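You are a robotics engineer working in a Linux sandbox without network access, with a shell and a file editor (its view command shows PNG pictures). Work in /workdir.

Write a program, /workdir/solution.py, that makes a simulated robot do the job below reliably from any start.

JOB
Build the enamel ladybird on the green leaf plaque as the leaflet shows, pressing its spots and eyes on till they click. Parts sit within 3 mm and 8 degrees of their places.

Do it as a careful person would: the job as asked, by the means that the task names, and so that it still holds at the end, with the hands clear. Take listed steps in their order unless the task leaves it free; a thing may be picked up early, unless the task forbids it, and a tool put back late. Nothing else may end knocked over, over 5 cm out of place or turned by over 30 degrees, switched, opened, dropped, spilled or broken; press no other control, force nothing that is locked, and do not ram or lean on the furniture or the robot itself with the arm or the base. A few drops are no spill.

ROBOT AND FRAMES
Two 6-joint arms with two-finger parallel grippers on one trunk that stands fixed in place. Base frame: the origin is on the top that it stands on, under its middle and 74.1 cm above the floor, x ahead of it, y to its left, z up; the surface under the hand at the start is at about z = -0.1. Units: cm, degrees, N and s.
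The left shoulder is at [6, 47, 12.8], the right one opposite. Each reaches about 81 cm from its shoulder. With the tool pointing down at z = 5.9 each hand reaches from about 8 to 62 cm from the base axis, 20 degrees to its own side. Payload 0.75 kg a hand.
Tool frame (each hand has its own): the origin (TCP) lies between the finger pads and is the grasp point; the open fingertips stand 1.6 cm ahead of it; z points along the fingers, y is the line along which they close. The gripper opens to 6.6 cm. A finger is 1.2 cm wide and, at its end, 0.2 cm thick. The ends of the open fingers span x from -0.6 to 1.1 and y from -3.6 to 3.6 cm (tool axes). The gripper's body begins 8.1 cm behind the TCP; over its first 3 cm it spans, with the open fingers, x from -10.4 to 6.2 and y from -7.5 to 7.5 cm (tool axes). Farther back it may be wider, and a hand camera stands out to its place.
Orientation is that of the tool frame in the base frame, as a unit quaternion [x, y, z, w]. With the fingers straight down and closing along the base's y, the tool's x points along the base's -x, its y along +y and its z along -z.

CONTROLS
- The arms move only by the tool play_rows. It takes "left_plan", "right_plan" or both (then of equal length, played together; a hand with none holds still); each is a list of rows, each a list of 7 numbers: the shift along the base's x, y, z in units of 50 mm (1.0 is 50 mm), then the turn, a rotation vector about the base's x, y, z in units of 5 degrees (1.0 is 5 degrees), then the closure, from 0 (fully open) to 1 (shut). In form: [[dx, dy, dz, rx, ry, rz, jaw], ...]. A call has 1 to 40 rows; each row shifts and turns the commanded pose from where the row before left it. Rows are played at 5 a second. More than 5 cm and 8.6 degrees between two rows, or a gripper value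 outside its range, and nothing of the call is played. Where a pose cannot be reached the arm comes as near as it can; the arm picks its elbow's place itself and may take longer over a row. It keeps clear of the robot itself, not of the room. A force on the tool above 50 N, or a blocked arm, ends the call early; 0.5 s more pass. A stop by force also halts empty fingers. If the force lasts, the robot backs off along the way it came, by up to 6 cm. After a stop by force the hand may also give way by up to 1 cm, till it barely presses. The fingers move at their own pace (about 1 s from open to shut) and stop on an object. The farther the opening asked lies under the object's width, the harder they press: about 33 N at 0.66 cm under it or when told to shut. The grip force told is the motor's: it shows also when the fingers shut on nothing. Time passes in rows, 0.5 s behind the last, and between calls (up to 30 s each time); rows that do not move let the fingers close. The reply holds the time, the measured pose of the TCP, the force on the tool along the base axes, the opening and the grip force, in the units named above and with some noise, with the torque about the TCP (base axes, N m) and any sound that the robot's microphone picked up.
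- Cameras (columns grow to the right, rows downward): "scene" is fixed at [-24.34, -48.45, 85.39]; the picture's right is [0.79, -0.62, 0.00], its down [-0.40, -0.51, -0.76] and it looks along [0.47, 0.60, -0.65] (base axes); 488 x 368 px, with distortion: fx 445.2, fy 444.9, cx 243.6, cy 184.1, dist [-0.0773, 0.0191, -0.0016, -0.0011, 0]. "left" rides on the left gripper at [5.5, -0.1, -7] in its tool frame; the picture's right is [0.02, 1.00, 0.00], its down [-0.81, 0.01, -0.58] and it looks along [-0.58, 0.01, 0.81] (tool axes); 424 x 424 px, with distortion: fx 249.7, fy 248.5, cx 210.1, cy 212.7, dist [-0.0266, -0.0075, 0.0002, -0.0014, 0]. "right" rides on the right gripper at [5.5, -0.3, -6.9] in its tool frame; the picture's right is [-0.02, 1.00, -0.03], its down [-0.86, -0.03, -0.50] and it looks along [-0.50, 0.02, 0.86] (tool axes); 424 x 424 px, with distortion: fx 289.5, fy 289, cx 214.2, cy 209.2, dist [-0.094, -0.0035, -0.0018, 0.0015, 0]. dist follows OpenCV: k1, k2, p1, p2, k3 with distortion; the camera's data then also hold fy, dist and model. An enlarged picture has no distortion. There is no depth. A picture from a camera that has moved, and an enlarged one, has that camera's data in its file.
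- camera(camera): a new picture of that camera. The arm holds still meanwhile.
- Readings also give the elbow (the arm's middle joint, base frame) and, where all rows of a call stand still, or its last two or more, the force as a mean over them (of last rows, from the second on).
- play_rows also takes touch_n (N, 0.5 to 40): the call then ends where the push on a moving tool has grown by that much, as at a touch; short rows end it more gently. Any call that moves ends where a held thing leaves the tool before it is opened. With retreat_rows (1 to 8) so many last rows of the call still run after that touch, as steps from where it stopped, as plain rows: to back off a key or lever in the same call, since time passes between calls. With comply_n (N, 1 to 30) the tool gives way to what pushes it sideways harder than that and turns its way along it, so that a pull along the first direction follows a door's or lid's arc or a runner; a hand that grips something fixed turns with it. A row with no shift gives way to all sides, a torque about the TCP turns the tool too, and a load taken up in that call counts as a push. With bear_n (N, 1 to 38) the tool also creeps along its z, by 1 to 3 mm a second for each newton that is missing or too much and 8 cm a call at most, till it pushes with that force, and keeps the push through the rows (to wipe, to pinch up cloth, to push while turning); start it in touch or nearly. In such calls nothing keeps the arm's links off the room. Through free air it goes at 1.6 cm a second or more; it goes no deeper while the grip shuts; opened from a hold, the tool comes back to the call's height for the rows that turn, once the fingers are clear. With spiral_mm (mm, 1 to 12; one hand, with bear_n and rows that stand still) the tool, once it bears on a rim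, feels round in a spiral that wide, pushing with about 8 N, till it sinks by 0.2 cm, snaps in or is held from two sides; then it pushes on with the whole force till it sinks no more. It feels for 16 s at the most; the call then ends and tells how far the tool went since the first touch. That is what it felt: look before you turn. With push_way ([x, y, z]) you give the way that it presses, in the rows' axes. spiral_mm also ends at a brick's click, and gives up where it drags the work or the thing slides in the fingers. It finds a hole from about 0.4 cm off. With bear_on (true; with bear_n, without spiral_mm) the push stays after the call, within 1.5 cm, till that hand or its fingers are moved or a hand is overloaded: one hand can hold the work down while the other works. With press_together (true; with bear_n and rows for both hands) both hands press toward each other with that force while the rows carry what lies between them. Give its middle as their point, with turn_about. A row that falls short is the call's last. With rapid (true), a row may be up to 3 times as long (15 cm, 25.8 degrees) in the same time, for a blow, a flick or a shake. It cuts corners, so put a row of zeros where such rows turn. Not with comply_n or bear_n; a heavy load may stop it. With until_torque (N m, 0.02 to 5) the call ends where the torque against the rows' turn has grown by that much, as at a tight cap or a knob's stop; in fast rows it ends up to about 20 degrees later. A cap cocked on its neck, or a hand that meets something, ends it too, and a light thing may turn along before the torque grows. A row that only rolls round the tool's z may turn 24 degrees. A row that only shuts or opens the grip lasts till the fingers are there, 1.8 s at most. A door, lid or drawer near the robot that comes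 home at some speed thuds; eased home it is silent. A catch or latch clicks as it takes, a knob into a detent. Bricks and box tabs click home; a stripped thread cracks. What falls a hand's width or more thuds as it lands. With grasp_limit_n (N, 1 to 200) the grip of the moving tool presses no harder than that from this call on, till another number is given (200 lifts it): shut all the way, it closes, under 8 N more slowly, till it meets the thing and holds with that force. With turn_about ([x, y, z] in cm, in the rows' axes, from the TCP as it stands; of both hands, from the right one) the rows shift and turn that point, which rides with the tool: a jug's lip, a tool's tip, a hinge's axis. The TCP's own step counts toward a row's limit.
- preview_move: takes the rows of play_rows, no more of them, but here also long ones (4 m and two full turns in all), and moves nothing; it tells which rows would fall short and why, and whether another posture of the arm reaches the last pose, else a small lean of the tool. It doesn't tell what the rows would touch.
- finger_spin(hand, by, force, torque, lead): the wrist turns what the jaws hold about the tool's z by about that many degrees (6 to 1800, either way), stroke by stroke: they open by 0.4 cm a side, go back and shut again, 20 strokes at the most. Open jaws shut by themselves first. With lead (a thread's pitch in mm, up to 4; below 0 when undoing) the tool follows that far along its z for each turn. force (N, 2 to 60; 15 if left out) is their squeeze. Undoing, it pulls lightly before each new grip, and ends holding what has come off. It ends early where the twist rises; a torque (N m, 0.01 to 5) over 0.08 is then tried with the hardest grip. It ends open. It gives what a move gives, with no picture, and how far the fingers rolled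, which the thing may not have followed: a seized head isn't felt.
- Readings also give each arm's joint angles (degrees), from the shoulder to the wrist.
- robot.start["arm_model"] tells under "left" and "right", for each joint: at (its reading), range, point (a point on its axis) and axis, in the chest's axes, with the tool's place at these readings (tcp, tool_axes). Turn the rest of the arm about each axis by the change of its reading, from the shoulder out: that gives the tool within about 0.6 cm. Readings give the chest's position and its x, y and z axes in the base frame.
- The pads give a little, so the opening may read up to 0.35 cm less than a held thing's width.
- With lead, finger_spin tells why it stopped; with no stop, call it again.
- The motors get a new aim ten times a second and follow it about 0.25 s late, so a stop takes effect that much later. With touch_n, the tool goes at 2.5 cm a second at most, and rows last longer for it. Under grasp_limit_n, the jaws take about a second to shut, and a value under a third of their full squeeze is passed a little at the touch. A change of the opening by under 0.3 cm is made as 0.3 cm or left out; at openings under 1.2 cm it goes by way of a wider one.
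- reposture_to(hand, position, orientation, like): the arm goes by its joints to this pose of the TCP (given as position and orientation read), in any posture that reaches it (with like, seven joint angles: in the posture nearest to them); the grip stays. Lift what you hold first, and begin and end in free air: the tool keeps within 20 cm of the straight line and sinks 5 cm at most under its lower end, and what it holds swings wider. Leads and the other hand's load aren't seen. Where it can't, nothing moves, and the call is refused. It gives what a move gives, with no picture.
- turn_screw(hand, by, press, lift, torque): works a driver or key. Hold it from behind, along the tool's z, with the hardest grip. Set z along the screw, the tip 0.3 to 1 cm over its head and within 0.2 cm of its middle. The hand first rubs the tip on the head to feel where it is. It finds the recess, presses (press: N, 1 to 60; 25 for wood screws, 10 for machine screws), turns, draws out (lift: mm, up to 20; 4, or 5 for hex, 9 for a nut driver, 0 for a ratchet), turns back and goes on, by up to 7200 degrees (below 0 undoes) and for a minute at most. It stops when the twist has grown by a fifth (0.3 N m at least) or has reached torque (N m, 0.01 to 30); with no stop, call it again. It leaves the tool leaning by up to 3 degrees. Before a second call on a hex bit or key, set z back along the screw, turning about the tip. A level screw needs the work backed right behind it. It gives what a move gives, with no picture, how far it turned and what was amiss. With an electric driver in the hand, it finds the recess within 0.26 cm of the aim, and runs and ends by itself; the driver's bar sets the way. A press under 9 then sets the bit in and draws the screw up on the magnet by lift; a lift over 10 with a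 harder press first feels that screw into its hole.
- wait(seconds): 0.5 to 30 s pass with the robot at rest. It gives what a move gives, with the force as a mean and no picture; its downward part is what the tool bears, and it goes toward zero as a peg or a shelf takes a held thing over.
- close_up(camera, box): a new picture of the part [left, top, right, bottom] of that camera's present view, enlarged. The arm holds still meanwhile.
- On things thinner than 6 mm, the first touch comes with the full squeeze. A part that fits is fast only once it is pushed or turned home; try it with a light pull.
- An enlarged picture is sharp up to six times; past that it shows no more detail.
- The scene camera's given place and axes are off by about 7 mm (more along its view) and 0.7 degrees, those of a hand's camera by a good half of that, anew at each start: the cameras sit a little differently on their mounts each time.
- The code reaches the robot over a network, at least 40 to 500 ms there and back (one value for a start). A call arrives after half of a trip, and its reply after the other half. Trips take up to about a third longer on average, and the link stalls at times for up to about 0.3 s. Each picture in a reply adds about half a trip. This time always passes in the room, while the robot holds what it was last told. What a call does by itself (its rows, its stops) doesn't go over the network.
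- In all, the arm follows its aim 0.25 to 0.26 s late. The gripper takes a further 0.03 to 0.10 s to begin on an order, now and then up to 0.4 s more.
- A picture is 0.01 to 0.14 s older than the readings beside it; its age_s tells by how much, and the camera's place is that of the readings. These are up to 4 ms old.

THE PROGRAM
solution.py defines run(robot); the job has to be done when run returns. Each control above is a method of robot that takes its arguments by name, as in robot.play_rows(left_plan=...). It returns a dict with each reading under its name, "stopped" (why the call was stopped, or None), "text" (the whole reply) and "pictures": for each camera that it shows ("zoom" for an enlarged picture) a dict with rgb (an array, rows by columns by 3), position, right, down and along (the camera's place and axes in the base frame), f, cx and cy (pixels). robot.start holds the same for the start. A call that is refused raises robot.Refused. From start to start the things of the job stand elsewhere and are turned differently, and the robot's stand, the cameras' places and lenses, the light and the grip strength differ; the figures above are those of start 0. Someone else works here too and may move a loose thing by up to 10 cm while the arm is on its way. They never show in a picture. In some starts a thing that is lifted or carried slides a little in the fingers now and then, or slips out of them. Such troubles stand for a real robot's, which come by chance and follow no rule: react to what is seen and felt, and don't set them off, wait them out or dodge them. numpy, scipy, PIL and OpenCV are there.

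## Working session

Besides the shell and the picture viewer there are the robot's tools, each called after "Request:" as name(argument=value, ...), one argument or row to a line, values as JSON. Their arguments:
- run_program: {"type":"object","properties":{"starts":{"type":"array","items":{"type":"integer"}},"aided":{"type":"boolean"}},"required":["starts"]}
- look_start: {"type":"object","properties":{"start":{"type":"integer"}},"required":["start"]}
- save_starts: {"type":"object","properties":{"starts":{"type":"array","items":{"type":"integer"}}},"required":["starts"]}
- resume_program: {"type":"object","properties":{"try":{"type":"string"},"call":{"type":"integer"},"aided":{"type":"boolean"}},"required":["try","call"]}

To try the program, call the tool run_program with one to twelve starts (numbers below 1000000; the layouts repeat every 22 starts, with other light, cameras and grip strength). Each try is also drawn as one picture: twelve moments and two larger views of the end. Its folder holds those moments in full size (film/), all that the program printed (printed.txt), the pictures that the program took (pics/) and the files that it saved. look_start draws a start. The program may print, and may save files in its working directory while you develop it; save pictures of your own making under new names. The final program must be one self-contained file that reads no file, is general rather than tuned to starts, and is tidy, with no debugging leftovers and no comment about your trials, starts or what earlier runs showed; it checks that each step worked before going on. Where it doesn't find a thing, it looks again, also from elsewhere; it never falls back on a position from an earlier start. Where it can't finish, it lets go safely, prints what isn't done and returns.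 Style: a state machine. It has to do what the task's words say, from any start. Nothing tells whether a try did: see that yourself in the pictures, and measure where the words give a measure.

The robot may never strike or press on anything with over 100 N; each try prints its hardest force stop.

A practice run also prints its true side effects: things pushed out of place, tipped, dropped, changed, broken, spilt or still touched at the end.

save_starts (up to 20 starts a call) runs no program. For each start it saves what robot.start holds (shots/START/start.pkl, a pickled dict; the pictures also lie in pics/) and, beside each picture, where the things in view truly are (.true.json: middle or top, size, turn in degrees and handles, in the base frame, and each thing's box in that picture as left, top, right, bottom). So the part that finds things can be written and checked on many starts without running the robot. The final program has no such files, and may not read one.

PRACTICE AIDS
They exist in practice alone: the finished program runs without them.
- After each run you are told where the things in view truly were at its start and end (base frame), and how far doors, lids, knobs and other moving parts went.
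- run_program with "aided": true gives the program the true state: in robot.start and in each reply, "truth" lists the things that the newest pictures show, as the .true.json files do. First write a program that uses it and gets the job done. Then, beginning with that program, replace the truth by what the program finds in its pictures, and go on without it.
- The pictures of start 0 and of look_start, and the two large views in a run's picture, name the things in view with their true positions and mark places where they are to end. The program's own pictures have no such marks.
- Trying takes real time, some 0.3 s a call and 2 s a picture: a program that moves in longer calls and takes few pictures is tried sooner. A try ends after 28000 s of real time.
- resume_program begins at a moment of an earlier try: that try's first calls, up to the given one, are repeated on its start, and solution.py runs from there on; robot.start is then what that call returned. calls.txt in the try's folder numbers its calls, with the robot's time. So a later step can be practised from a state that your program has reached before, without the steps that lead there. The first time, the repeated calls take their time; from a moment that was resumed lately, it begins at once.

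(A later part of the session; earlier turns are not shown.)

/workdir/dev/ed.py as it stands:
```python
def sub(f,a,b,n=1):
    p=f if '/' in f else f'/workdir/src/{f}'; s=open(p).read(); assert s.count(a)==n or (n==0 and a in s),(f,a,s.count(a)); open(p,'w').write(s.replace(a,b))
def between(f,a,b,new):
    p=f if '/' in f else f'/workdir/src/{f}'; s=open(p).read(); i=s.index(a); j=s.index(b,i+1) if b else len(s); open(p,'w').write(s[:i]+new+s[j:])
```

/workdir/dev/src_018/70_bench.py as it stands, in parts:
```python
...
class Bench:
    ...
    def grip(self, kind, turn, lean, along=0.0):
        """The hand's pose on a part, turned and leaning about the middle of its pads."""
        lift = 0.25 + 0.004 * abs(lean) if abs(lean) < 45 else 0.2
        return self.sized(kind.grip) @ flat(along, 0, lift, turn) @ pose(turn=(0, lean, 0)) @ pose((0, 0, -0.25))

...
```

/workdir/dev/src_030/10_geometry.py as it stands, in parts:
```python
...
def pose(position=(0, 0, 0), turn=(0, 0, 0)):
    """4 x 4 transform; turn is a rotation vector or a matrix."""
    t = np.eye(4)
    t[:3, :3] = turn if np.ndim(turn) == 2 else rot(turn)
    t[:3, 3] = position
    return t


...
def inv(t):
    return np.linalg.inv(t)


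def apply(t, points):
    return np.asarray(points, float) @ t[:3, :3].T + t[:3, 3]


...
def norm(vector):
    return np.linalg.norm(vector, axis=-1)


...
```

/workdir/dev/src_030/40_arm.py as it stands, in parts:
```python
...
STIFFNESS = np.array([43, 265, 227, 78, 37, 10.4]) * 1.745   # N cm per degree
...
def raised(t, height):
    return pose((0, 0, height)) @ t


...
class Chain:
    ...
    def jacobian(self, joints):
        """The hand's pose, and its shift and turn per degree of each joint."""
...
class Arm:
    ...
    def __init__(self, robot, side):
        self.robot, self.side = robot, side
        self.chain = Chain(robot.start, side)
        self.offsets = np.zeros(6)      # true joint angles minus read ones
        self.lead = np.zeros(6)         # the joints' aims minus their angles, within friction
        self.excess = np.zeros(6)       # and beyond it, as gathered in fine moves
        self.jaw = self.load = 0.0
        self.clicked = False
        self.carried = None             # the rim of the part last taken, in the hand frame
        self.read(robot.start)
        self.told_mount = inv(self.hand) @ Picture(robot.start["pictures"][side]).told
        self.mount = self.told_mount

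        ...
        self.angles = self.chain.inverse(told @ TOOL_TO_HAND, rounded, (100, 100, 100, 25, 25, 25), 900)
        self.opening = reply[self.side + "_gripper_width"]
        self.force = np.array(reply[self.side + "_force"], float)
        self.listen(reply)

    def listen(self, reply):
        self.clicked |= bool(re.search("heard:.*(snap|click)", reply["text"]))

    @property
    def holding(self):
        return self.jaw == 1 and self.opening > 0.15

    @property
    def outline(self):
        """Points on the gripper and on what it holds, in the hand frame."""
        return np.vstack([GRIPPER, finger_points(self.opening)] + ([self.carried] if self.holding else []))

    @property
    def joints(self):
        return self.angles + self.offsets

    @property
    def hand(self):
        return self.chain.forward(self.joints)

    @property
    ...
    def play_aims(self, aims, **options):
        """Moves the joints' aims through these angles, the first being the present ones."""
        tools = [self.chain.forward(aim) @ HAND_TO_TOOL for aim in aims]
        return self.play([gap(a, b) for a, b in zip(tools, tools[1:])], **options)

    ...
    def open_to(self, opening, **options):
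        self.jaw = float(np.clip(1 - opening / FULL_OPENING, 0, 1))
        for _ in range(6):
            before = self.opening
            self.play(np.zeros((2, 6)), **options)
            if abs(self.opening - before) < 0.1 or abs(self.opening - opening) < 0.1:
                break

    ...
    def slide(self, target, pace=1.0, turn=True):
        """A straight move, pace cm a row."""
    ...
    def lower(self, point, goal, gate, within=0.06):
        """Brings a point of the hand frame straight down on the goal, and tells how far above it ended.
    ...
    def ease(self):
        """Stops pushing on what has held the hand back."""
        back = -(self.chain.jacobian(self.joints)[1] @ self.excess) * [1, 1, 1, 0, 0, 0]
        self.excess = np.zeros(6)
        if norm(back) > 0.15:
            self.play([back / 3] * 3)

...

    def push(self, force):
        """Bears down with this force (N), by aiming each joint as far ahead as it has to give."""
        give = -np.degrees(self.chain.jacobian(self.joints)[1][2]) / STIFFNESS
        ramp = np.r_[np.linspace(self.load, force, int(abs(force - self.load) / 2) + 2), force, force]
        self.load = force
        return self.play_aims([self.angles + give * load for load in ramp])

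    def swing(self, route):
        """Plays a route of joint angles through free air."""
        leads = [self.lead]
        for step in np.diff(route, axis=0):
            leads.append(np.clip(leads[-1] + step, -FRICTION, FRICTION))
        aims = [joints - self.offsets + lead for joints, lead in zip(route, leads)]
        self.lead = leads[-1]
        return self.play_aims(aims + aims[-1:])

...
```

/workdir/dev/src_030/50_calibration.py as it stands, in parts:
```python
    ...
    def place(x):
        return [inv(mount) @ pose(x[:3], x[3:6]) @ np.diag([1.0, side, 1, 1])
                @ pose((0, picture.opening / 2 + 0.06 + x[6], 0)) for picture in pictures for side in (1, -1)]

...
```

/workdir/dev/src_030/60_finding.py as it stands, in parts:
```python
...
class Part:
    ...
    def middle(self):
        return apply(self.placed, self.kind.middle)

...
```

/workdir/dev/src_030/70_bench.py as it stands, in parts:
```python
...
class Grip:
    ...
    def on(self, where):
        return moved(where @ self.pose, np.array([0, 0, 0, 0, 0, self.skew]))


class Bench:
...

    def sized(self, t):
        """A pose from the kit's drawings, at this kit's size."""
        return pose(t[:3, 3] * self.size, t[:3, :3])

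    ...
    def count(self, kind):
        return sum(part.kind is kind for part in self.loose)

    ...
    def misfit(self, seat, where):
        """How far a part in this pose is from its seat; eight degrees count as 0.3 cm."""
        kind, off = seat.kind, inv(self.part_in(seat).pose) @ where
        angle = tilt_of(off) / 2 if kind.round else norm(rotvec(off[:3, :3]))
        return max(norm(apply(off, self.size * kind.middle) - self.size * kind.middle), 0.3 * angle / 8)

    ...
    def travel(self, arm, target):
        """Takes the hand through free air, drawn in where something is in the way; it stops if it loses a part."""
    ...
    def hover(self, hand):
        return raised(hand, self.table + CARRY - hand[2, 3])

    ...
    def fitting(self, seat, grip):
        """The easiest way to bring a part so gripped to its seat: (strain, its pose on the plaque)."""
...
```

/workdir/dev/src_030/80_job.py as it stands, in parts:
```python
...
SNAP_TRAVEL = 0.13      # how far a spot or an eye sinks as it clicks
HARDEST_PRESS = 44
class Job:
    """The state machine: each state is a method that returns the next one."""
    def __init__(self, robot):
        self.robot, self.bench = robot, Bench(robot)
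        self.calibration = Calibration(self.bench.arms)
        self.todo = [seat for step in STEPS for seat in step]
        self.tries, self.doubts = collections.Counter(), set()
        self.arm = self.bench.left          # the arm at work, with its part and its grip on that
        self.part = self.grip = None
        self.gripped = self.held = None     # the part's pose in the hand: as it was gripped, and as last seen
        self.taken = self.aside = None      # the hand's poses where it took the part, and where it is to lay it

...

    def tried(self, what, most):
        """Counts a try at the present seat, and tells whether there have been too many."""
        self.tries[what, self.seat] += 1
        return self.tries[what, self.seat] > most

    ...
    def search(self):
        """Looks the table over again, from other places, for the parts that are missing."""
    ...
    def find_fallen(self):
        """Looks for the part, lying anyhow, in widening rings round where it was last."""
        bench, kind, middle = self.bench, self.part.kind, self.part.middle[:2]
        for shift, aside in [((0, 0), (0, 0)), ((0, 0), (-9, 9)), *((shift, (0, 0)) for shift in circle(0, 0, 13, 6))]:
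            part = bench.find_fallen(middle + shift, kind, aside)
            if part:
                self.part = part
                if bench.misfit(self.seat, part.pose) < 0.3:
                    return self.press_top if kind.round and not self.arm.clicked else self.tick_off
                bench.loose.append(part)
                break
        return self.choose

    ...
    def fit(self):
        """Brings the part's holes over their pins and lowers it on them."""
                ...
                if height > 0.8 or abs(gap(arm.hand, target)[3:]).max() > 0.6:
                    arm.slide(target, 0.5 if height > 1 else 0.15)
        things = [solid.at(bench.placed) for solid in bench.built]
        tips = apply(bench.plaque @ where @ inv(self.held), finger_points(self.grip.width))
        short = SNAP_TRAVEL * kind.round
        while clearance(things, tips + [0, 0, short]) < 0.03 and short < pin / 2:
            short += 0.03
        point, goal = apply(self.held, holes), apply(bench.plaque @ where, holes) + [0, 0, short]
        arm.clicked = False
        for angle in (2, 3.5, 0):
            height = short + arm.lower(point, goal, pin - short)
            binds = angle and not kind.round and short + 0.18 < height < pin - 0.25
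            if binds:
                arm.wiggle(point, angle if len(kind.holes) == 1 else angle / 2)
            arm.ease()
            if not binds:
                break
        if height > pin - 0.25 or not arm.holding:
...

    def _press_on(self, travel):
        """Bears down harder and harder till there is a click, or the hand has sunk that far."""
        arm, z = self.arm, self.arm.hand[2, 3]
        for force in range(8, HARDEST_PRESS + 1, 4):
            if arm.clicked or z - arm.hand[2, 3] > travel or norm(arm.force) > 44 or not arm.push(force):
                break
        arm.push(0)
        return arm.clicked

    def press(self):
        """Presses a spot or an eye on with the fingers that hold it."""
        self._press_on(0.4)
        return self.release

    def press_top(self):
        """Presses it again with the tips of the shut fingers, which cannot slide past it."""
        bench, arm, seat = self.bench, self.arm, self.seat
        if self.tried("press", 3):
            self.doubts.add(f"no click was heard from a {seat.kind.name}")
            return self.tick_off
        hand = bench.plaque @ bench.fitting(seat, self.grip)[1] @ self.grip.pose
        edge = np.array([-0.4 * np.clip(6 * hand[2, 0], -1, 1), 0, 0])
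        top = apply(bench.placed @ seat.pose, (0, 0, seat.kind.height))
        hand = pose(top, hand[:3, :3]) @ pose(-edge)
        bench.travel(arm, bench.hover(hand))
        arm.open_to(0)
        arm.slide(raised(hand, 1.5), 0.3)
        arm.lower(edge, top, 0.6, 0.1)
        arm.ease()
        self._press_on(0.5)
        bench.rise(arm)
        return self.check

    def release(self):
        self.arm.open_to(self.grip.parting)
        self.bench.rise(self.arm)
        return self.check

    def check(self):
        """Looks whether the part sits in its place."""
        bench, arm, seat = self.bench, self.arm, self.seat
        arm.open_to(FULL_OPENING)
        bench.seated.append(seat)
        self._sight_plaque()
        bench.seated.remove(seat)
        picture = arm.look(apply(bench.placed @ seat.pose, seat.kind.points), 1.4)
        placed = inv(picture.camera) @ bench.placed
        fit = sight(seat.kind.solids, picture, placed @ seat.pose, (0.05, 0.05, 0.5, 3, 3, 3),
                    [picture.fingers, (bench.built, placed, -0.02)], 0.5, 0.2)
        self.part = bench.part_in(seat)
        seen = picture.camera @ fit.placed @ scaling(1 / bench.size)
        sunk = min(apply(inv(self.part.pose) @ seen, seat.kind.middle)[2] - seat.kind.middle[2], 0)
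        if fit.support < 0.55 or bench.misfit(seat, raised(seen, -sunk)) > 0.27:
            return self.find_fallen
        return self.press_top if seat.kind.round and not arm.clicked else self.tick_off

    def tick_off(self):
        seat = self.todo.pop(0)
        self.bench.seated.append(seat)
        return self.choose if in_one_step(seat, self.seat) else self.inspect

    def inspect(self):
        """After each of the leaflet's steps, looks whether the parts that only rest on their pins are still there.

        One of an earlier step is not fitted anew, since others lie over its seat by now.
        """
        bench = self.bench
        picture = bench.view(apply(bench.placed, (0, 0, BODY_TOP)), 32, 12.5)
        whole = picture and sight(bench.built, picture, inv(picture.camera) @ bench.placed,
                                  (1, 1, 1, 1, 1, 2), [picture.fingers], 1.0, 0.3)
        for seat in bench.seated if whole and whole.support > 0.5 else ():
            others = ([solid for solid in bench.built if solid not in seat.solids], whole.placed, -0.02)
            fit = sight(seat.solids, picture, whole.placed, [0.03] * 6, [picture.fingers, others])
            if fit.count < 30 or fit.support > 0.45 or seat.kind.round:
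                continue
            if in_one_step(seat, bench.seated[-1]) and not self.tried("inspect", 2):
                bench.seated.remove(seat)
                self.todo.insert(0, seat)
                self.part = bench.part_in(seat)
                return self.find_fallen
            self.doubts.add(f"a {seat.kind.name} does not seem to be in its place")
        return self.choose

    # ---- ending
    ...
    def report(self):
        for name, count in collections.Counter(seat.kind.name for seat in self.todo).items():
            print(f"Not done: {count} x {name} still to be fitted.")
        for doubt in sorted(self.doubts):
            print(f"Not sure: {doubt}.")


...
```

View /workdir/view/m.png

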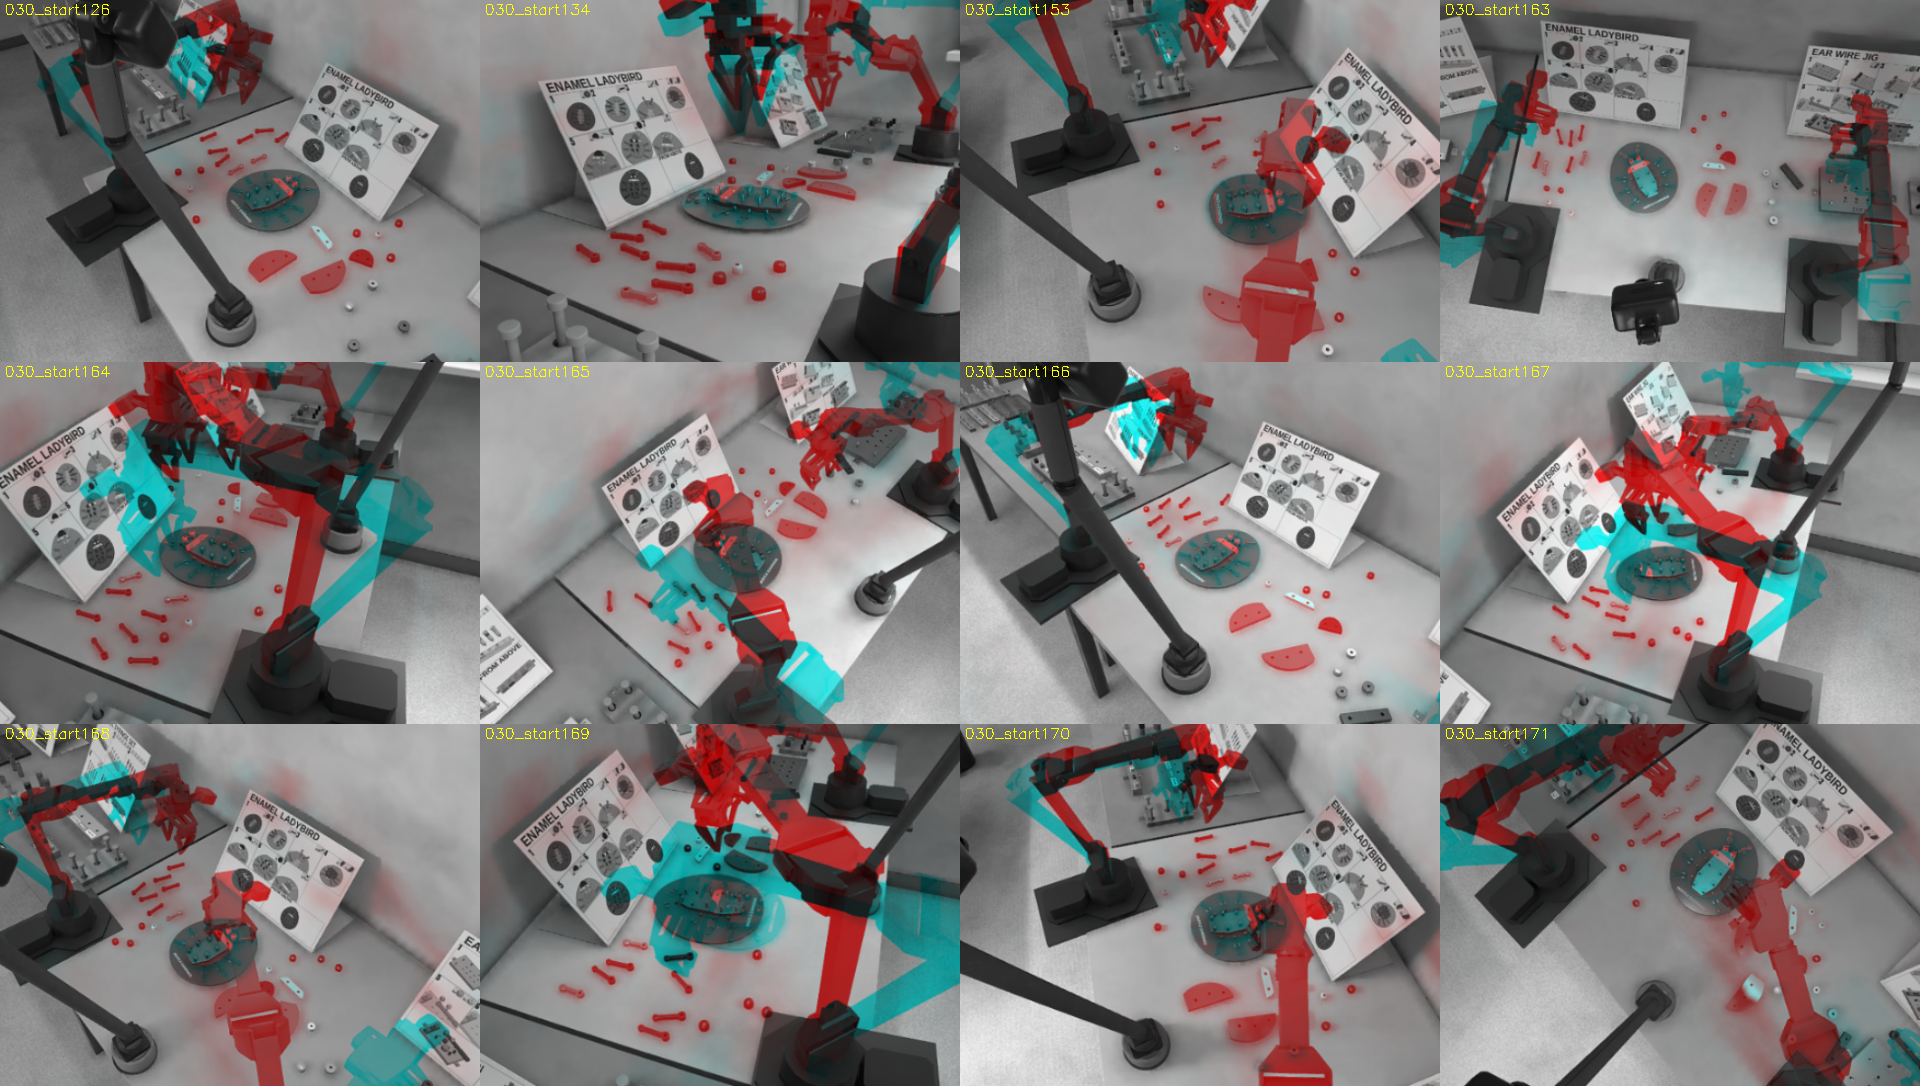

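View /workdir/view/n.png

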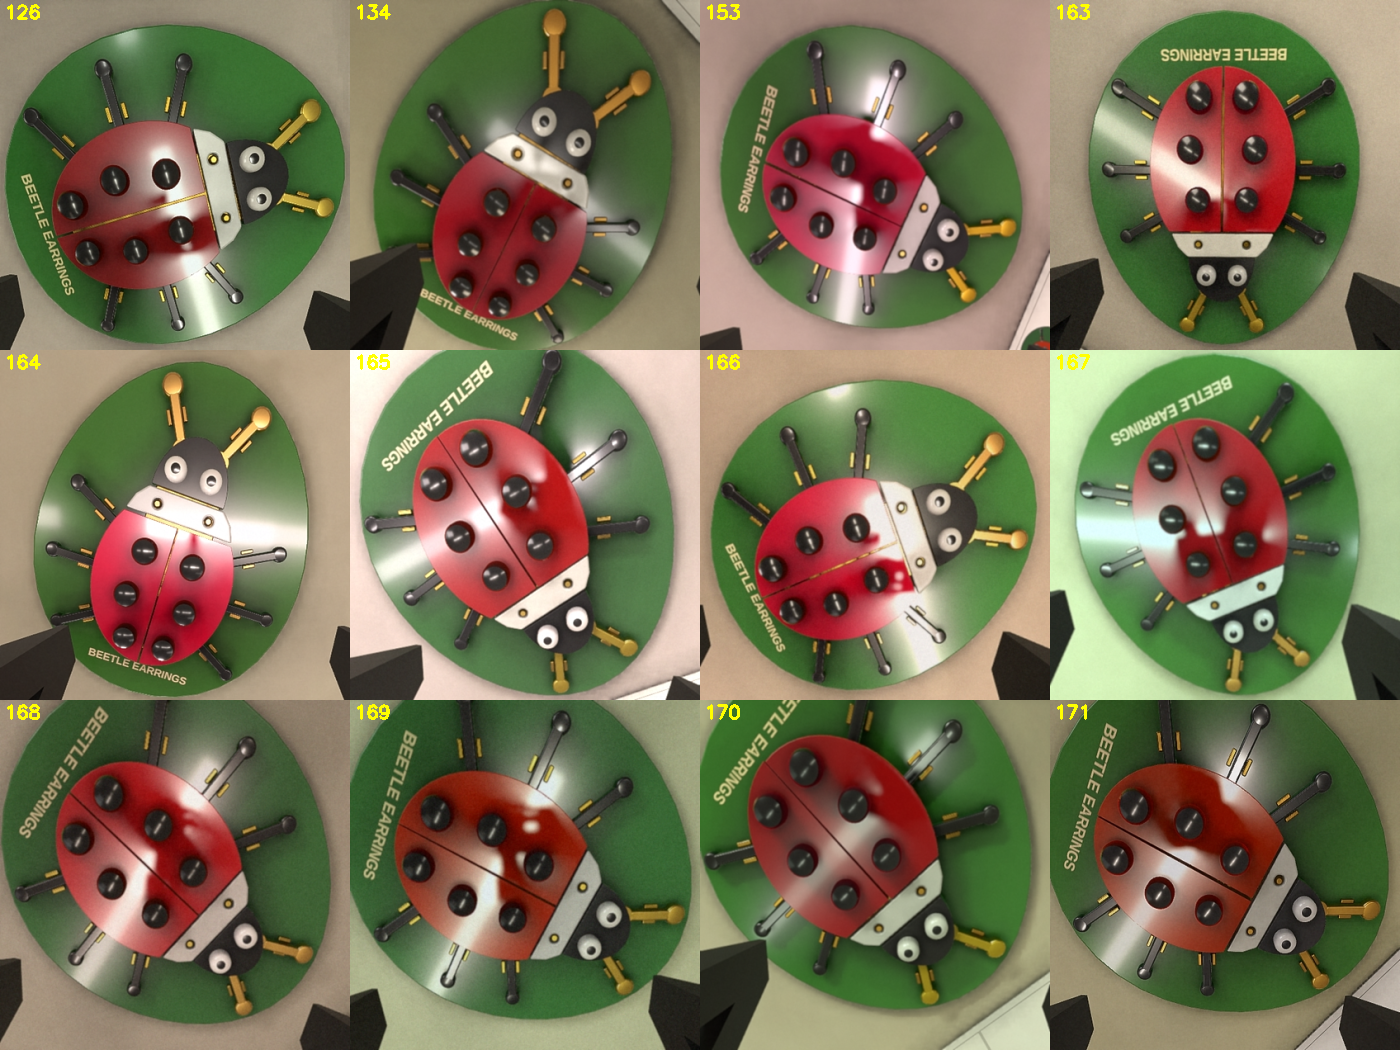

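```bash
cd /workdir/dev; grep -n "pop" -B22 -A14 ../runs/030_start167/trace.txt | cut -c1-200; grep -h "SOUND" ../runs/0[12][0-9]*/trace.txt ../runs/030*/trace.txt | grep heard | sed 's/.*heard/heard/' | sort | uniq -c; grep -l "heard: .*pop" ../runs/*/trace.txt; grep -h "passed its limit" ../runs/02[1-9]*/trace.txt ../runs/030*/trace.txt | cut -c1-120
```

```text
439-  #1035 check sup 0.86/236 x [-0.02  0.01  0.09  0.06  0.18  0.41]
440-[1034] 1174s tick_off (12, 'spot')
441-[1034] 1174s choose (13, 'spot')
442-   left [16.8  30.37  0.48] yaw -60 grip -60 tilt 0 at [0.  0.  0.3] skew 0 open 3.3 None
443-[1035] 1174s pick (13, 'spot')
444-  #1039 _sight_loose sup 0.89/170 x [ 0.04 -0.12  0.01]
445-  #1042 _sight_loose sup 0.92/225 x [-0.04 -0.02  0.06]
446-  lower gate 1.00: 8@168 8@120 12@95 6@70 11@48 15@12 19@-29 turned [ 0.43  0.29 -0.42] stretch 22
447-  #1049 _sight_loose sup 0.86/236 x [0.04 0.04 0.02]
448-  jaws 0.00 -> 1.81 [-0.02 -0.03 -0.04  0.25  0.24  0.02]
449-[1052] 1189s fit (13, 'spot')
450-  #1055 fitted sup 0.87/203 x [-0.01  0.01 -0.02  0.   -1.2   0.  ]
451-  #1055 fitted sup 0.89/201 x [-0.01  0.01 -0.01 -0.01 -1.36  0.  ]
452-  #1056 _sight_plaque sup 0.73/467 x [-0.02 -0.    0.01 -0.18]
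453-  #1059 fitted sup 0.86/205 x [-0.01  0.01 -0.01  0.04 -1.16  0.  ]
454-  #1059 fitted sup 0.88/205 x [-0.01  0.01 -0.01  0.07 -1.35  0.  ]
455-  #1060 _sight_plaque sup 0.75/412 x [-0.02 -0.04  0.01 -0.03]
456-  lower gate 0.46: 13@140 12@102 9@76 12@54 14@46 6@47 8@47 7@48 9@47 4@48 13@46 15@46 10@41 3@34 7@20 7@1 turned [0.51 0.18 0.55] stretch 40
457-[1075] 1219s press (13, 'spot')
458-  push 8 [-0.02  0.01 -0.17] [-0.1  1.2  4.4] 1.81
459-  SOUND 1077 heard: snap
460-  push 12 [ 0.04 -0.04 -0.1 ] [0.4 1.4 6.3] 1.81
461:  SOUND 1078 heard: pop
462-  push 0 [ 0.01 -0.04  0.13] [ 1.8 -2.9  0.7] 1.81
463-[1078] 1242s release (13, 'spot')
464-  jaws 2.64 -> 2.63 [ 0.03 -0.07 -0.01 -0.14 -0.12  0.04]
465-[1081] 1247s check (13, 'spot')
466-  #1084 _sight_plaque sup 0.76/720 x [0.   0.04 0.03 0.11]
467-  #1085 check sup 0.86/236 x [-0.02  0.03  0.13  0.02  0.28 -0.03]
468-[1084] 1249s tick_off (13, 'spot')
469-[1084] 1249s choose (14, 'spot')
470-   left [21.68 35.26  0.47] yaw -30 grip -30 tilt 0 at [0.  0.  0.3] skew 0 open 3.3 None
471-[1085] 1249s pick (14, 'spot')
472-  #1089 _sight_loose sup 0.85/171 x [ 0.   -0.09 -0.  ]
473-  #1092 _sight_loose sup 0.87/224 x [-0.   -0.01  0.06]
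474-  lower gate 1.00: 17@174 6@128 4@97 2@69 6@47 7@28 3@2 turned [0.05 0.06 0.13] stretch 22
475-  #1099 _sight_loose sup 0.85/235 x [-0.02 -0.02  0.02]
      1 heard: pop
    486 heard: snap
     11 heard: thud
      1 heard: thud, thud
../runs/030_start167/trace.txt
  STOP 1556 stopped in row 1 (left hand): the force on the tool passed its limit at 50 N (the readings are from after th
  STOP 1686 stopped in row 1 (left hand): the force on the tool passed its limit at 50 N (the readings are from after th
  STOP 1880 stopped in row 1 (left hand): the force on the tool passed its limit at 50 N (the readings are from after th
  STOP 1035 stopped in row 1 (left hand): the force on the tool passed its limit at 50 N (the readings are from after th
```

```bash
cd /workdir/dev; grep "passed its limit" -B3 -A1 ../runs/02[1-9]*/trace.txt | cut -c1-220; cat > ../solution.py <<'E'
def run(robot):
    s=robot.start
    print(s['text'][:900])
    r=robot.wait(seconds=0.5); print(r['left_force'],r['left_moment'],r['left_position'],r['left_joint angles'])
    robot.close_up(camera='scene',box=[40,100,260,280])
    for j in (0.6,0.68,0.75,1,1):
        r=robot.play_rows(left_plan=[[0]*6+[j]]*2); print(j,r['left_force'],r['left_position'],r['left_gripper_width'],r['stopped'])
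E
sed -n 1030,1037p ../runs/030_start166/calls.txt
```

```text
../runs/024_start136/trace.txt-  #1540 fitted sup 0.68/133 x [ 0.17  0.02 -0.01 -0.03  0.17 -0.23]
../runs/024_start136/trace.txt-  #1540 fitted sup 0.58/96 x [  0.44   0.05   0.17  -0.65 -17.4   -0.08]
../runs/024_start136/trace.txt-  #1541 _sight_plaque sup 0.64/296 x [ 0.    0.03  0.01 -0.01]
../runs/024_start136/trace.txt:  STOP 1556 stopped in row 1 (left hand): the force on the tool passed its limit at 50 N (the readings are from after the stop); the commanded pose is now the measured one
../runs/024_start136/trace.txt-  lower gate 0.46: 50@157 53@158 52@159 41@158 37@157 40@145 40@134 41@128 40@125 38@122 38@120 37@120 35@119 32@118 31@119 31@115 29@119 turned [-6.04 -3.54 -0.73] stretch 40
--
../runs/024_start136/trace.txt-  #1663 fitted sup 0.92/140 x [-0.01 -0.02 -0.    0.07  0.09 -0.06]
../runs/024_start136/trace.txt-  #1663 fitted sup 0.71/112 x [  0.24   0.04  -0.02   0.03 -18.34   0.02]
../runs/024_start136/trace.txt-  #1664 _sight_plaque sup 0.82/294 x [-0.01 -0.02  0.02 -0.21]
../runs/024_start136/trace.txt:  STOP 1686 stopped in row 1 (left hand): the force on the tool passed its limit at 50 N (the readings are from after the stop); the commanded pose is now the measured one
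../runs/024_start136/trace.txt-  lower gate 0.46: 7@172 17@165 22@157 25@151 33@134 37@128 43@127 44@123 45@122 44@121 44@119 42@119 36@118 32@117 30@114 27@113 26@109 24@107 16@98 15@97 11@88 11@82 10@82 11@86 turned [-
--
../runs/024_start136/trace.txt-  #1864 fitted sup 0.65/127 x [ 0.16  0.    0.01 -0.08  0.28 -0.14]
../runs/024_start136/trace.txt-  #1864 fitted sup 0.87/136 x [ 0.08 -0.01  0.    0.61  5.19 -0.28]
../runs/024_start136/trace.txt-  #1865 _sight_plaque sup 0.67/270 x [ 0.02  0.01 -0.05 -0.2 ]
../runs/024_start136/trace.txt:  STOP 1880 stopped in row 1 (left hand): the force on the tool passed its limit at 50 N (the readings are from after the stop); the commanded pose is now the measured one
../runs/024_start136/trace.txt-  lower gate 0.46: 15@157 18@155 23@145 34@130 41@118 46@116 50@113 51@113 22@113 19@106 16@103 13@103 10@101 11@96 12@95 23@86 27@90 turned [-3.11 -1.82  0.14] stretch 39
1030 1706.5 s play_rows
1031 1707.6 s play_rows
1032 1708.7 s play_rows
1033 1709.8 s play_rows
1034 1710.2 s close_up
1035 1711.8 s play_rows
1036 1713.1 s play_rows
1037 1715.4 s play_rows
```

Request:
resume_program(
  try="030_start166",
  call=1033,
)

```text
start 166: the program ran to its end; ended at 1719 s after 7 calls; force stops 0; side effects: lb spot3 is still touched; picture: runs/031_start166/film.png
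truly, at the start (base frame, cm): leaf plaque middle [33.1, 20.4, 1.0], turned -93.0 degrees; ladybird leg middle [40.0, 51.2, -0.3], turned 12.0 degrees; ladybird leg middle [31.6, 46.6, -0.3], turned 4.0 degrees; ladybird leg middle [29.8, 40.4, -0.3], turned 15.0 degrees; ladybird leg middle [55.4, 37.9, -0.3], turned 17.0 degrees; ladybird leg middle [44.9, 46.7, -0.3], turned 14.0 degrees; ladybird leg middle [41.4, 39.6, -0.3], turned -16.0 degrees; ladybird feeler middle [28.5, 34.6, -0.3], turned -12.0 degrees; ladybird feeler middle [43.5, 33.4, -0.3], turned -14.0 degrees; right wing case middle [18.2, -14.9, -0.3], turned -122.0 degrees; left wing case middle [21.4, 0.5, -0.3], turned -110.0 degrees; ladybird collar middle [35.0, -6.5, -0.3], turned -82.0 degrees; ladybird head middle [33.6, -16.5, -0.3], turned -66.0 degrees; ladybird spot middle [33.6, 53.2, -0.1], turned 107.0 degrees; ladybird spot middle [55.7, -15.5, -0.1], turned 136.0 degrees; ladybird spot middle [14.9, 33.3, -0.1], turned 78.0 degrees
truly, at the end (base frame, cm): leaf plaque middle [33.2, 20.2, 1.0], turned -93.0 degrees; ladybird leg middle [34.5, 14.0, 0.6], turned -65.0 degrees; ladybird leg middle [35.0, 26.3, 0.6], turned 59.0 degrees; ladybird leg middle [26.4, 26.3, 0.6], turned 117.0 degrees; ladybird leg middle [25.9, 14.8, 0.6], turned -123.0 degrees; ladybird leg middle [30.9, 27.2, 0.6], turned 87.0 degrees; ladybird leg middle [30.3, 13.5, 0.6], turned -93.0 degrees; ladybird feeler middle [42.0, 17.4, 0.6], turned -31.0 degrees; ladybird feeler middle [42.3, 22.2, 0.6], turned 26.0 degrees; right wing case middle [29.5, 17.5, 1.7], turned -93.0 degrees; left wing case middle [29.7, 23.2, 1.7], turned -93.0 degrees; ladybird collar middle [36.4, 20.0, 1.7], turned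 -93.0 degrees; ladybird head middle [39.4, 19.9, 1.7], turned -93.0 degrees; ladybird spot middle [32.9, 22.2, 3.0], turned 72.0 degrees; ladybird spot middle [55.7, -15.5, -0.1], turned 136.0 degrees; ladybird spot middle [41.3, -10.4, -0.1], turned 72.0 degrees
t: 1709.8
left_position: [12.1, 27.7, 1.53]
left_orientation: [0.517, 0.856, -0.018, -0.004]
left_force: [-1.1, -2.8, 4.0]
left_moment: [0.11, 0.07, 0.12]
left_gripper_width: 3.38
left_grip_force: 0.0
left_joint angles: [70.7, -12.4, 0.0, 149.2, 2.7, 42.2, 6.4]
left_elbow: [5.8, 47.61, 43.4]
right_position: [28.93, -44.29, 25.29]
right_orientation: [-0.01, 1.0, 0.004, 0.01]
right_force: [6.1, 2.7, 3.2]
right_moment: [-0.07, -0.09, -0.11]
right_gripper_width: 4.54
right_grip_force: 0.1
right_joint angles: [6.4, -24.9, 0.0, 109.6, 0.4, 94.0, 5.2]
right_elbow: [-1.2, -47.81, 42.51]
left joints allow a turn about the tool's z of: [180.0, -170.0]
chest position: [-0.02, 0.01, 12.81]
chest axes: [[1.0, 0.0, 0.0], [0.0, 1.0, 0.0], [0.0, 0.0, 1.0]]
[-0.7, -1.8, 4.0] [0.15, 0.04, 0.09] [12.1, 27.7, 1.53] [70.7, -12.4, 0.0, 149.2, 2.7, 42.2, 6.4]
0.6 [-0.9, -2.1, 3.9] [12.09, 27.72, 1.52] 2.59 None
0.68 [-1.1, -2.5, 1.0] [12.06, 27.75, 1.44] 2.09 None
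0.75 [-1.1, -1.2, 1.5] [12.07, 27.79, 1.44] 1.87 None
1 [0.7, -4.8, 4.3] [12.07, 27.79, 1.44] 1.87 None
1 [1.1, -4.9, 3.3] [12.07, 27.79, 1.44] 1.87 None
```

```bash
cd /workdir/dev; cat > e.py <<'E'
from ed import *
A='40_arm.py'; B='70_bench.py'; J='80_job.py'
sub(A,"        self.clicked = False\n","        self.clicks = 0\n")
sub(A,'''        self.clicked |= bool(re.search("heard:.*(snap|click)", reply["text"]))
''','''        """Counts the push fits heard to click home, less those heard to pop off again."""
        heard = " ".join(re.findall("heard:.*", reply["text"]))
        self.clicks += len(re.findall("snap|click", heard)) - heard.count("pop")
''')
between(A,"    def push(self, force):","    def swing(",'''    def _give(self):
        """How far each joint gives (degrees), and with them the hand (cm), for a newton of downward push."""
        rise = self.chain.jacobian(self.joints)[1][2]
        give = -np.degrees(rise) / STIFFNESS
        return give, -rise @ give

    def push(self, force):
        """Bears down with this force (N), by aiming each joint as far ahead as it has to give."""
        give = self._give()[0]
        ramp = np.r_[np.linspace(self.load, force, int(abs(force - self.load) / 2) + 2), force, force]
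        self.load = force
        return self.play_aims([self.angles + give * load for load in ramp])

    def unload(self, sunk):
        """Stops bearing down, without pulling back the way that the hand has sunk meanwhile."""
        self.push(np.clip(sunk / self._give()[1], 0, self.load))
        self.load = 0.0

''')
sub(B,'''    def sized(self, t):''','''    @property
    def clicks(self):
        return sum(arm.clicks for arm in self.arms)

    @property
    def unclicked(self):
        """How many of the spots and eyes in their seats are not known to be fast."""
        return sum(seat.kind.round for seat in self.seated) - self.clicks

    def sized(self, t):''')
sub(J,'''        self.tries, self.doubts = collections.Counter(), set()
''','''        self.tries, self.doubts = collections.Counter(), set()
        self.clicks = 0                     # heard before the present seat
''')
sub(J,'''    def tried(self, what, most):''','''    @property
    def clicked(self):
        return self.bench.clicks > self.clicks

    def tried(self, what, most):''')
sub(J,"kind.round and not self.arm.clicked","kind.round and not self.clicked")
sub(J,"        arm.clicked = False\n","")
sub(J,"seat.kind.round and not arm.clicked","seat.kind.round and not self.clicked")
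between(J,"    def _press_on(self, travel):","    def release(",'''    def _press_on(self, travel):
        """Bears down harder and harder till there is a click, or the hand has sunk that far."""
        arm, z = self.arm, self.arm.hand[2, 3]
        for force in range(8, HARDEST_PRESS + 1, 4):
            if self.clicked or z - arm.hand[2, 3] > travel or norm(arm.force) > HARDEST_PRESS or not arm.push(force):
                break
        arm.unload(z - arm.hand[2, 3])

    def press(self):
        """Presses a spot or an eye on with the fingers that hold it."""
        self._press_on(0.4)
        return self.release

    def _press_with_tips(self, seat):
        bench, arm = self.bench, self.arm
        hand = bench.plaque @ bench.fitting(seat, self.grip)[1] @ self.grip.pose
        edge = np.array([-0.4 * np.clip(6 * hand[2, 0], -1, 1), 0, 0])
        top = apply(bench.placed @ seat.pose, (0, 0, seat.kind.height))
        hand = pose(top, hand[:3, :3]) @ pose(-edge)
        bench.travel(arm, bench.hover(hand))
        arm.open_to(0)
        arm.slide(raised(hand, 1.5), 0.3)
        arm.lower(edge, top, 0.6, 0.1)
        arm.ease()
        self._press_on(0.5)
        bench.rise(arm)

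    def press_top(self):
        """Presses it again with the tips of the shut fingers, which cannot slide past it."""
        if self.tried("press", 3):
            return self.tick_off
        self._press_with_tips(self.seat)
        return self.check

    def press_all(self):
        """A spot or an eye is not fast: presses them in turn, till as many have clicked as are on."""
        for seat in reversed(self.bench.seated):
            if seat.kind.round and self.bench.unclicked > 0:
                self._press_with_tips(seat)
                self.clicks = self.bench.clicks
        return self.choose

''')
sub(J,'''        self.bench.seated.append(seat)
        return self.choose if''','''        self.bench.seated.append(seat)
        self.clicks = self.bench.clicks
        return self.choose if''')
sub(J,'''            self.doubts.add(f"a {seat.kind.name} does not seem to be in its place")
        return self.choose
''','''            self.doubts.add(seat)
        return self.press_all if bench.unclicked > 0 else self.choose
''')
sub(J,'''        for doubt in sorted(self.doubts):
            print(f"Not sure: {doubt}.")
''','''        for seat in self.doubts:
            print(f"Not sure: a {seat.kind.name} does not seem to be in its place.")
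        if self.bench.unclicked > 0:
            print(f"Not done: {self.bench.unclicked} of the spots and eyes did not click home.")
''')
E
python e.py; grep -n "clicked" ../src/*.py *.py | grep -v "^e.py" | cut -c1-150; cat ../src/*.py | awk 'length>120'; grep -n "find_fallen (12" -B14 -A12 ../runs/030_start164/trace.txt | cut -c1-180;  grep -n "find_fallen (16" -B4 -A4 ../runs/030_start170/trace.txt | cut -c1-180
```

```text
../src/70_bench.py:57:    def unclicked(self):
../src/80_job.py:50:    def clicked(self):
../src/80_job.py:265:                    return self.press_top if kind.round and not self.clicked else self.tick_off
../src/80_job.py:376:            if self.clicked or z - arm.hand[2, 3] > travel or norm(arm.force) > HARDEST_PRESS or not arm.push(force):
../src/80_job.py:407:        """A spot or an eye is not fast: presses them in turn, till as many have clicked as are on."""
../src/80_job.py:409:            if seat.kind.round and self.bench.unclicked > 0:
../src/80_job.py:435:        return self.press_top if seat.kind.round and not self.clicked else self.tick_off
../src/80_job.py:463:        return self.press_all if bench.unclicked > 0 else self.choose
../src/80_job.py:485:        if self.bench.unclicked > 0:
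../src/80_job.py:486:            print(f"Not done: {self.bench.unclicked} of the spots and eyes did not click home.")
410-  lower gate 0.46: 3@111 3@72 9@60 6@41 2@24 2@5 turned [-0.   -0.14  0.34] stretch 42
411-[918] 1015s press (12, 'spot')
412-  push 8 [ 0.04 -0.01 -0.04] [ 3.4 -5.2 13.2] 1.77
413-  push 12 [-0.   -0.01  0.01] [ 2.6 -5.8 15.7] 1.77
414-  push 16 [-0.03  0.04 -0.06] [-1.4 -0.4 14.2] 1.77
415-  push 20 [-0.07  0.01 -0.3 ] [ 1.  -1.3 13.8] 1.77
416-  push 24 [ 0.    0.01 -0.  ] [ 4.9 -7.3 21.5] 1.77
417-  push 28 [-0.01 -0.01 -0.  ] [ 4.2 -6.4 23. ] 1.77
418-  push 0 [0.01 0.01 0.  ] [ 2.7 -4.4  0.4] 1.77
419-[925] 1072s release (12, 'spot')
420-  jaws 2.63 -> 2.68 [ 0.06  0.2   0.02  0.36 -0.   -0.01]
421-[928] 1080s check (12, 'spot')
422-  #931 _sight_plaque sup 0.64/780 x [ 0.01  0.01 -0.09 -0.01]
423-  #932 check sup 0.89/245 x [ 0.    0.    0.28 -0.08  0.06 -0.49]
424:[931] 1082s find_fallen (12, 'spot')
425-  #937 fallen 0.82 0.94 [32.65 16.53  2.84] tilt 0 truth [] 2s
426-[942] 1102s press_top (12, 'spot')
427-  jaws 0.00 -> 0.0 [-0.01 -0.1   0.02  0.11  0.07  0.08]
428-  lower gate 0.60: 12@153 40@151 22@108 20@65 19@46 20@32 3@26 20@25 1@17 10@6 10@0 turned [-0.67 -0.64  0.29] stretch 42
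429-  push 8 [-0.07  0.03 -0.01] [-0.5 -0.5 10.8] 0.0
430-  push 12 [-0.02  0.    0.  ] [-2.4  0.9 13.1] 0.0
431-  push 16 [ 0.    0.   -0.02] [ 2.2 -5.  18.9] 0.0
432-  push 20 [ 0.    0.   -0.01] [ 0.  -2.6 21.2] 0.0
433-  SOUND 962 heard: snap
434-  push 24 [ 0.01 -0.04 -0.08] [ 3.6 -6.4 23.8] 0.0
435-  push 0 [ 0.    0.08 -0.01] [ 4.8 -6.6  5.1] 0.0
436-[965] 1170s check (12, 'spot')
592-  jaws 2.76 -> 2.81 [ 0.01 -0.13 -0.01 -0.31 -0.05  0.1 ]
593-[1291] 1805s check (16, 'spot')
594-  #1294 _sight_plaque sup 0.68/775 x [-0.01  0.   -0.11  0.15]
595-  #1295 check sup 0.84/284 x [-0.06 -0.    0.26  0.16 -0.04 -1.  ]
596:[1294] 1807s find_fallen (16, 'spot')
597-  #1299 fallen 0.80 0.91 [30.84 18.87  3.45] tilt 0 truth [] 2s
598-[1304] 1824s press_top (16, 'spot')
599-  jaws 0.00 -> 0.0 [ 0.13 -0.11 -0.06 -0.08 -0.2   0.02]
600-  lower gate 0.60: 8@161 5@123 6@94 8@77 19@45 7@33 1@20 12@19 10@13 9@13 10@0 turned [0.63 0.55 0.  ] stretch 40
```

```bash
cd /workdir/dev; cat > e.py <<'E'
from ed import *
J='80_job.py'
sub(J,'''        sunk = min(apply(inv(self.part.pose) @ seen, seat.kind.middle)[2] - seat.kind.middle[2], 0)
        if fit.support < 0.55 or bench.misfit(seat, raised(seen, -sunk)) > 0.27:
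            return self.find_fallen
        return self.press_top if seat.kind.round and not self.clicked else self.tick_off
''','''        proud = apply(inv(self.part.pose) @ seen, seat.kind.middle)[2] - seat.kind.middle[2]
        seen = raised(seen, -min(proud, SNAP_TRAVEL * seat.kind.round))
        if self.clicked:
            return self.tick_off
        if fit.support < 0.55 or bench.misfit(seat, seen) > 0.27:
            return self.find_fallen
        return self.press_top if seat.kind.round else self.tick_off
''')
E
python e.py
cat > tw_pop.py <<'E'


_to=Job.tick_off
def tick_off(job):
    r=_to(job)
    if os.getcwd().endswith('172') and len(job.todo)==1: job.bench.left.clicks-=1; job.clicks-=1
    return r
Job.tick_off=tick_off
E
cp -r ../src src_032; ./build.sh dev/tw_pop.py && echo ok
```

```text
ok
```

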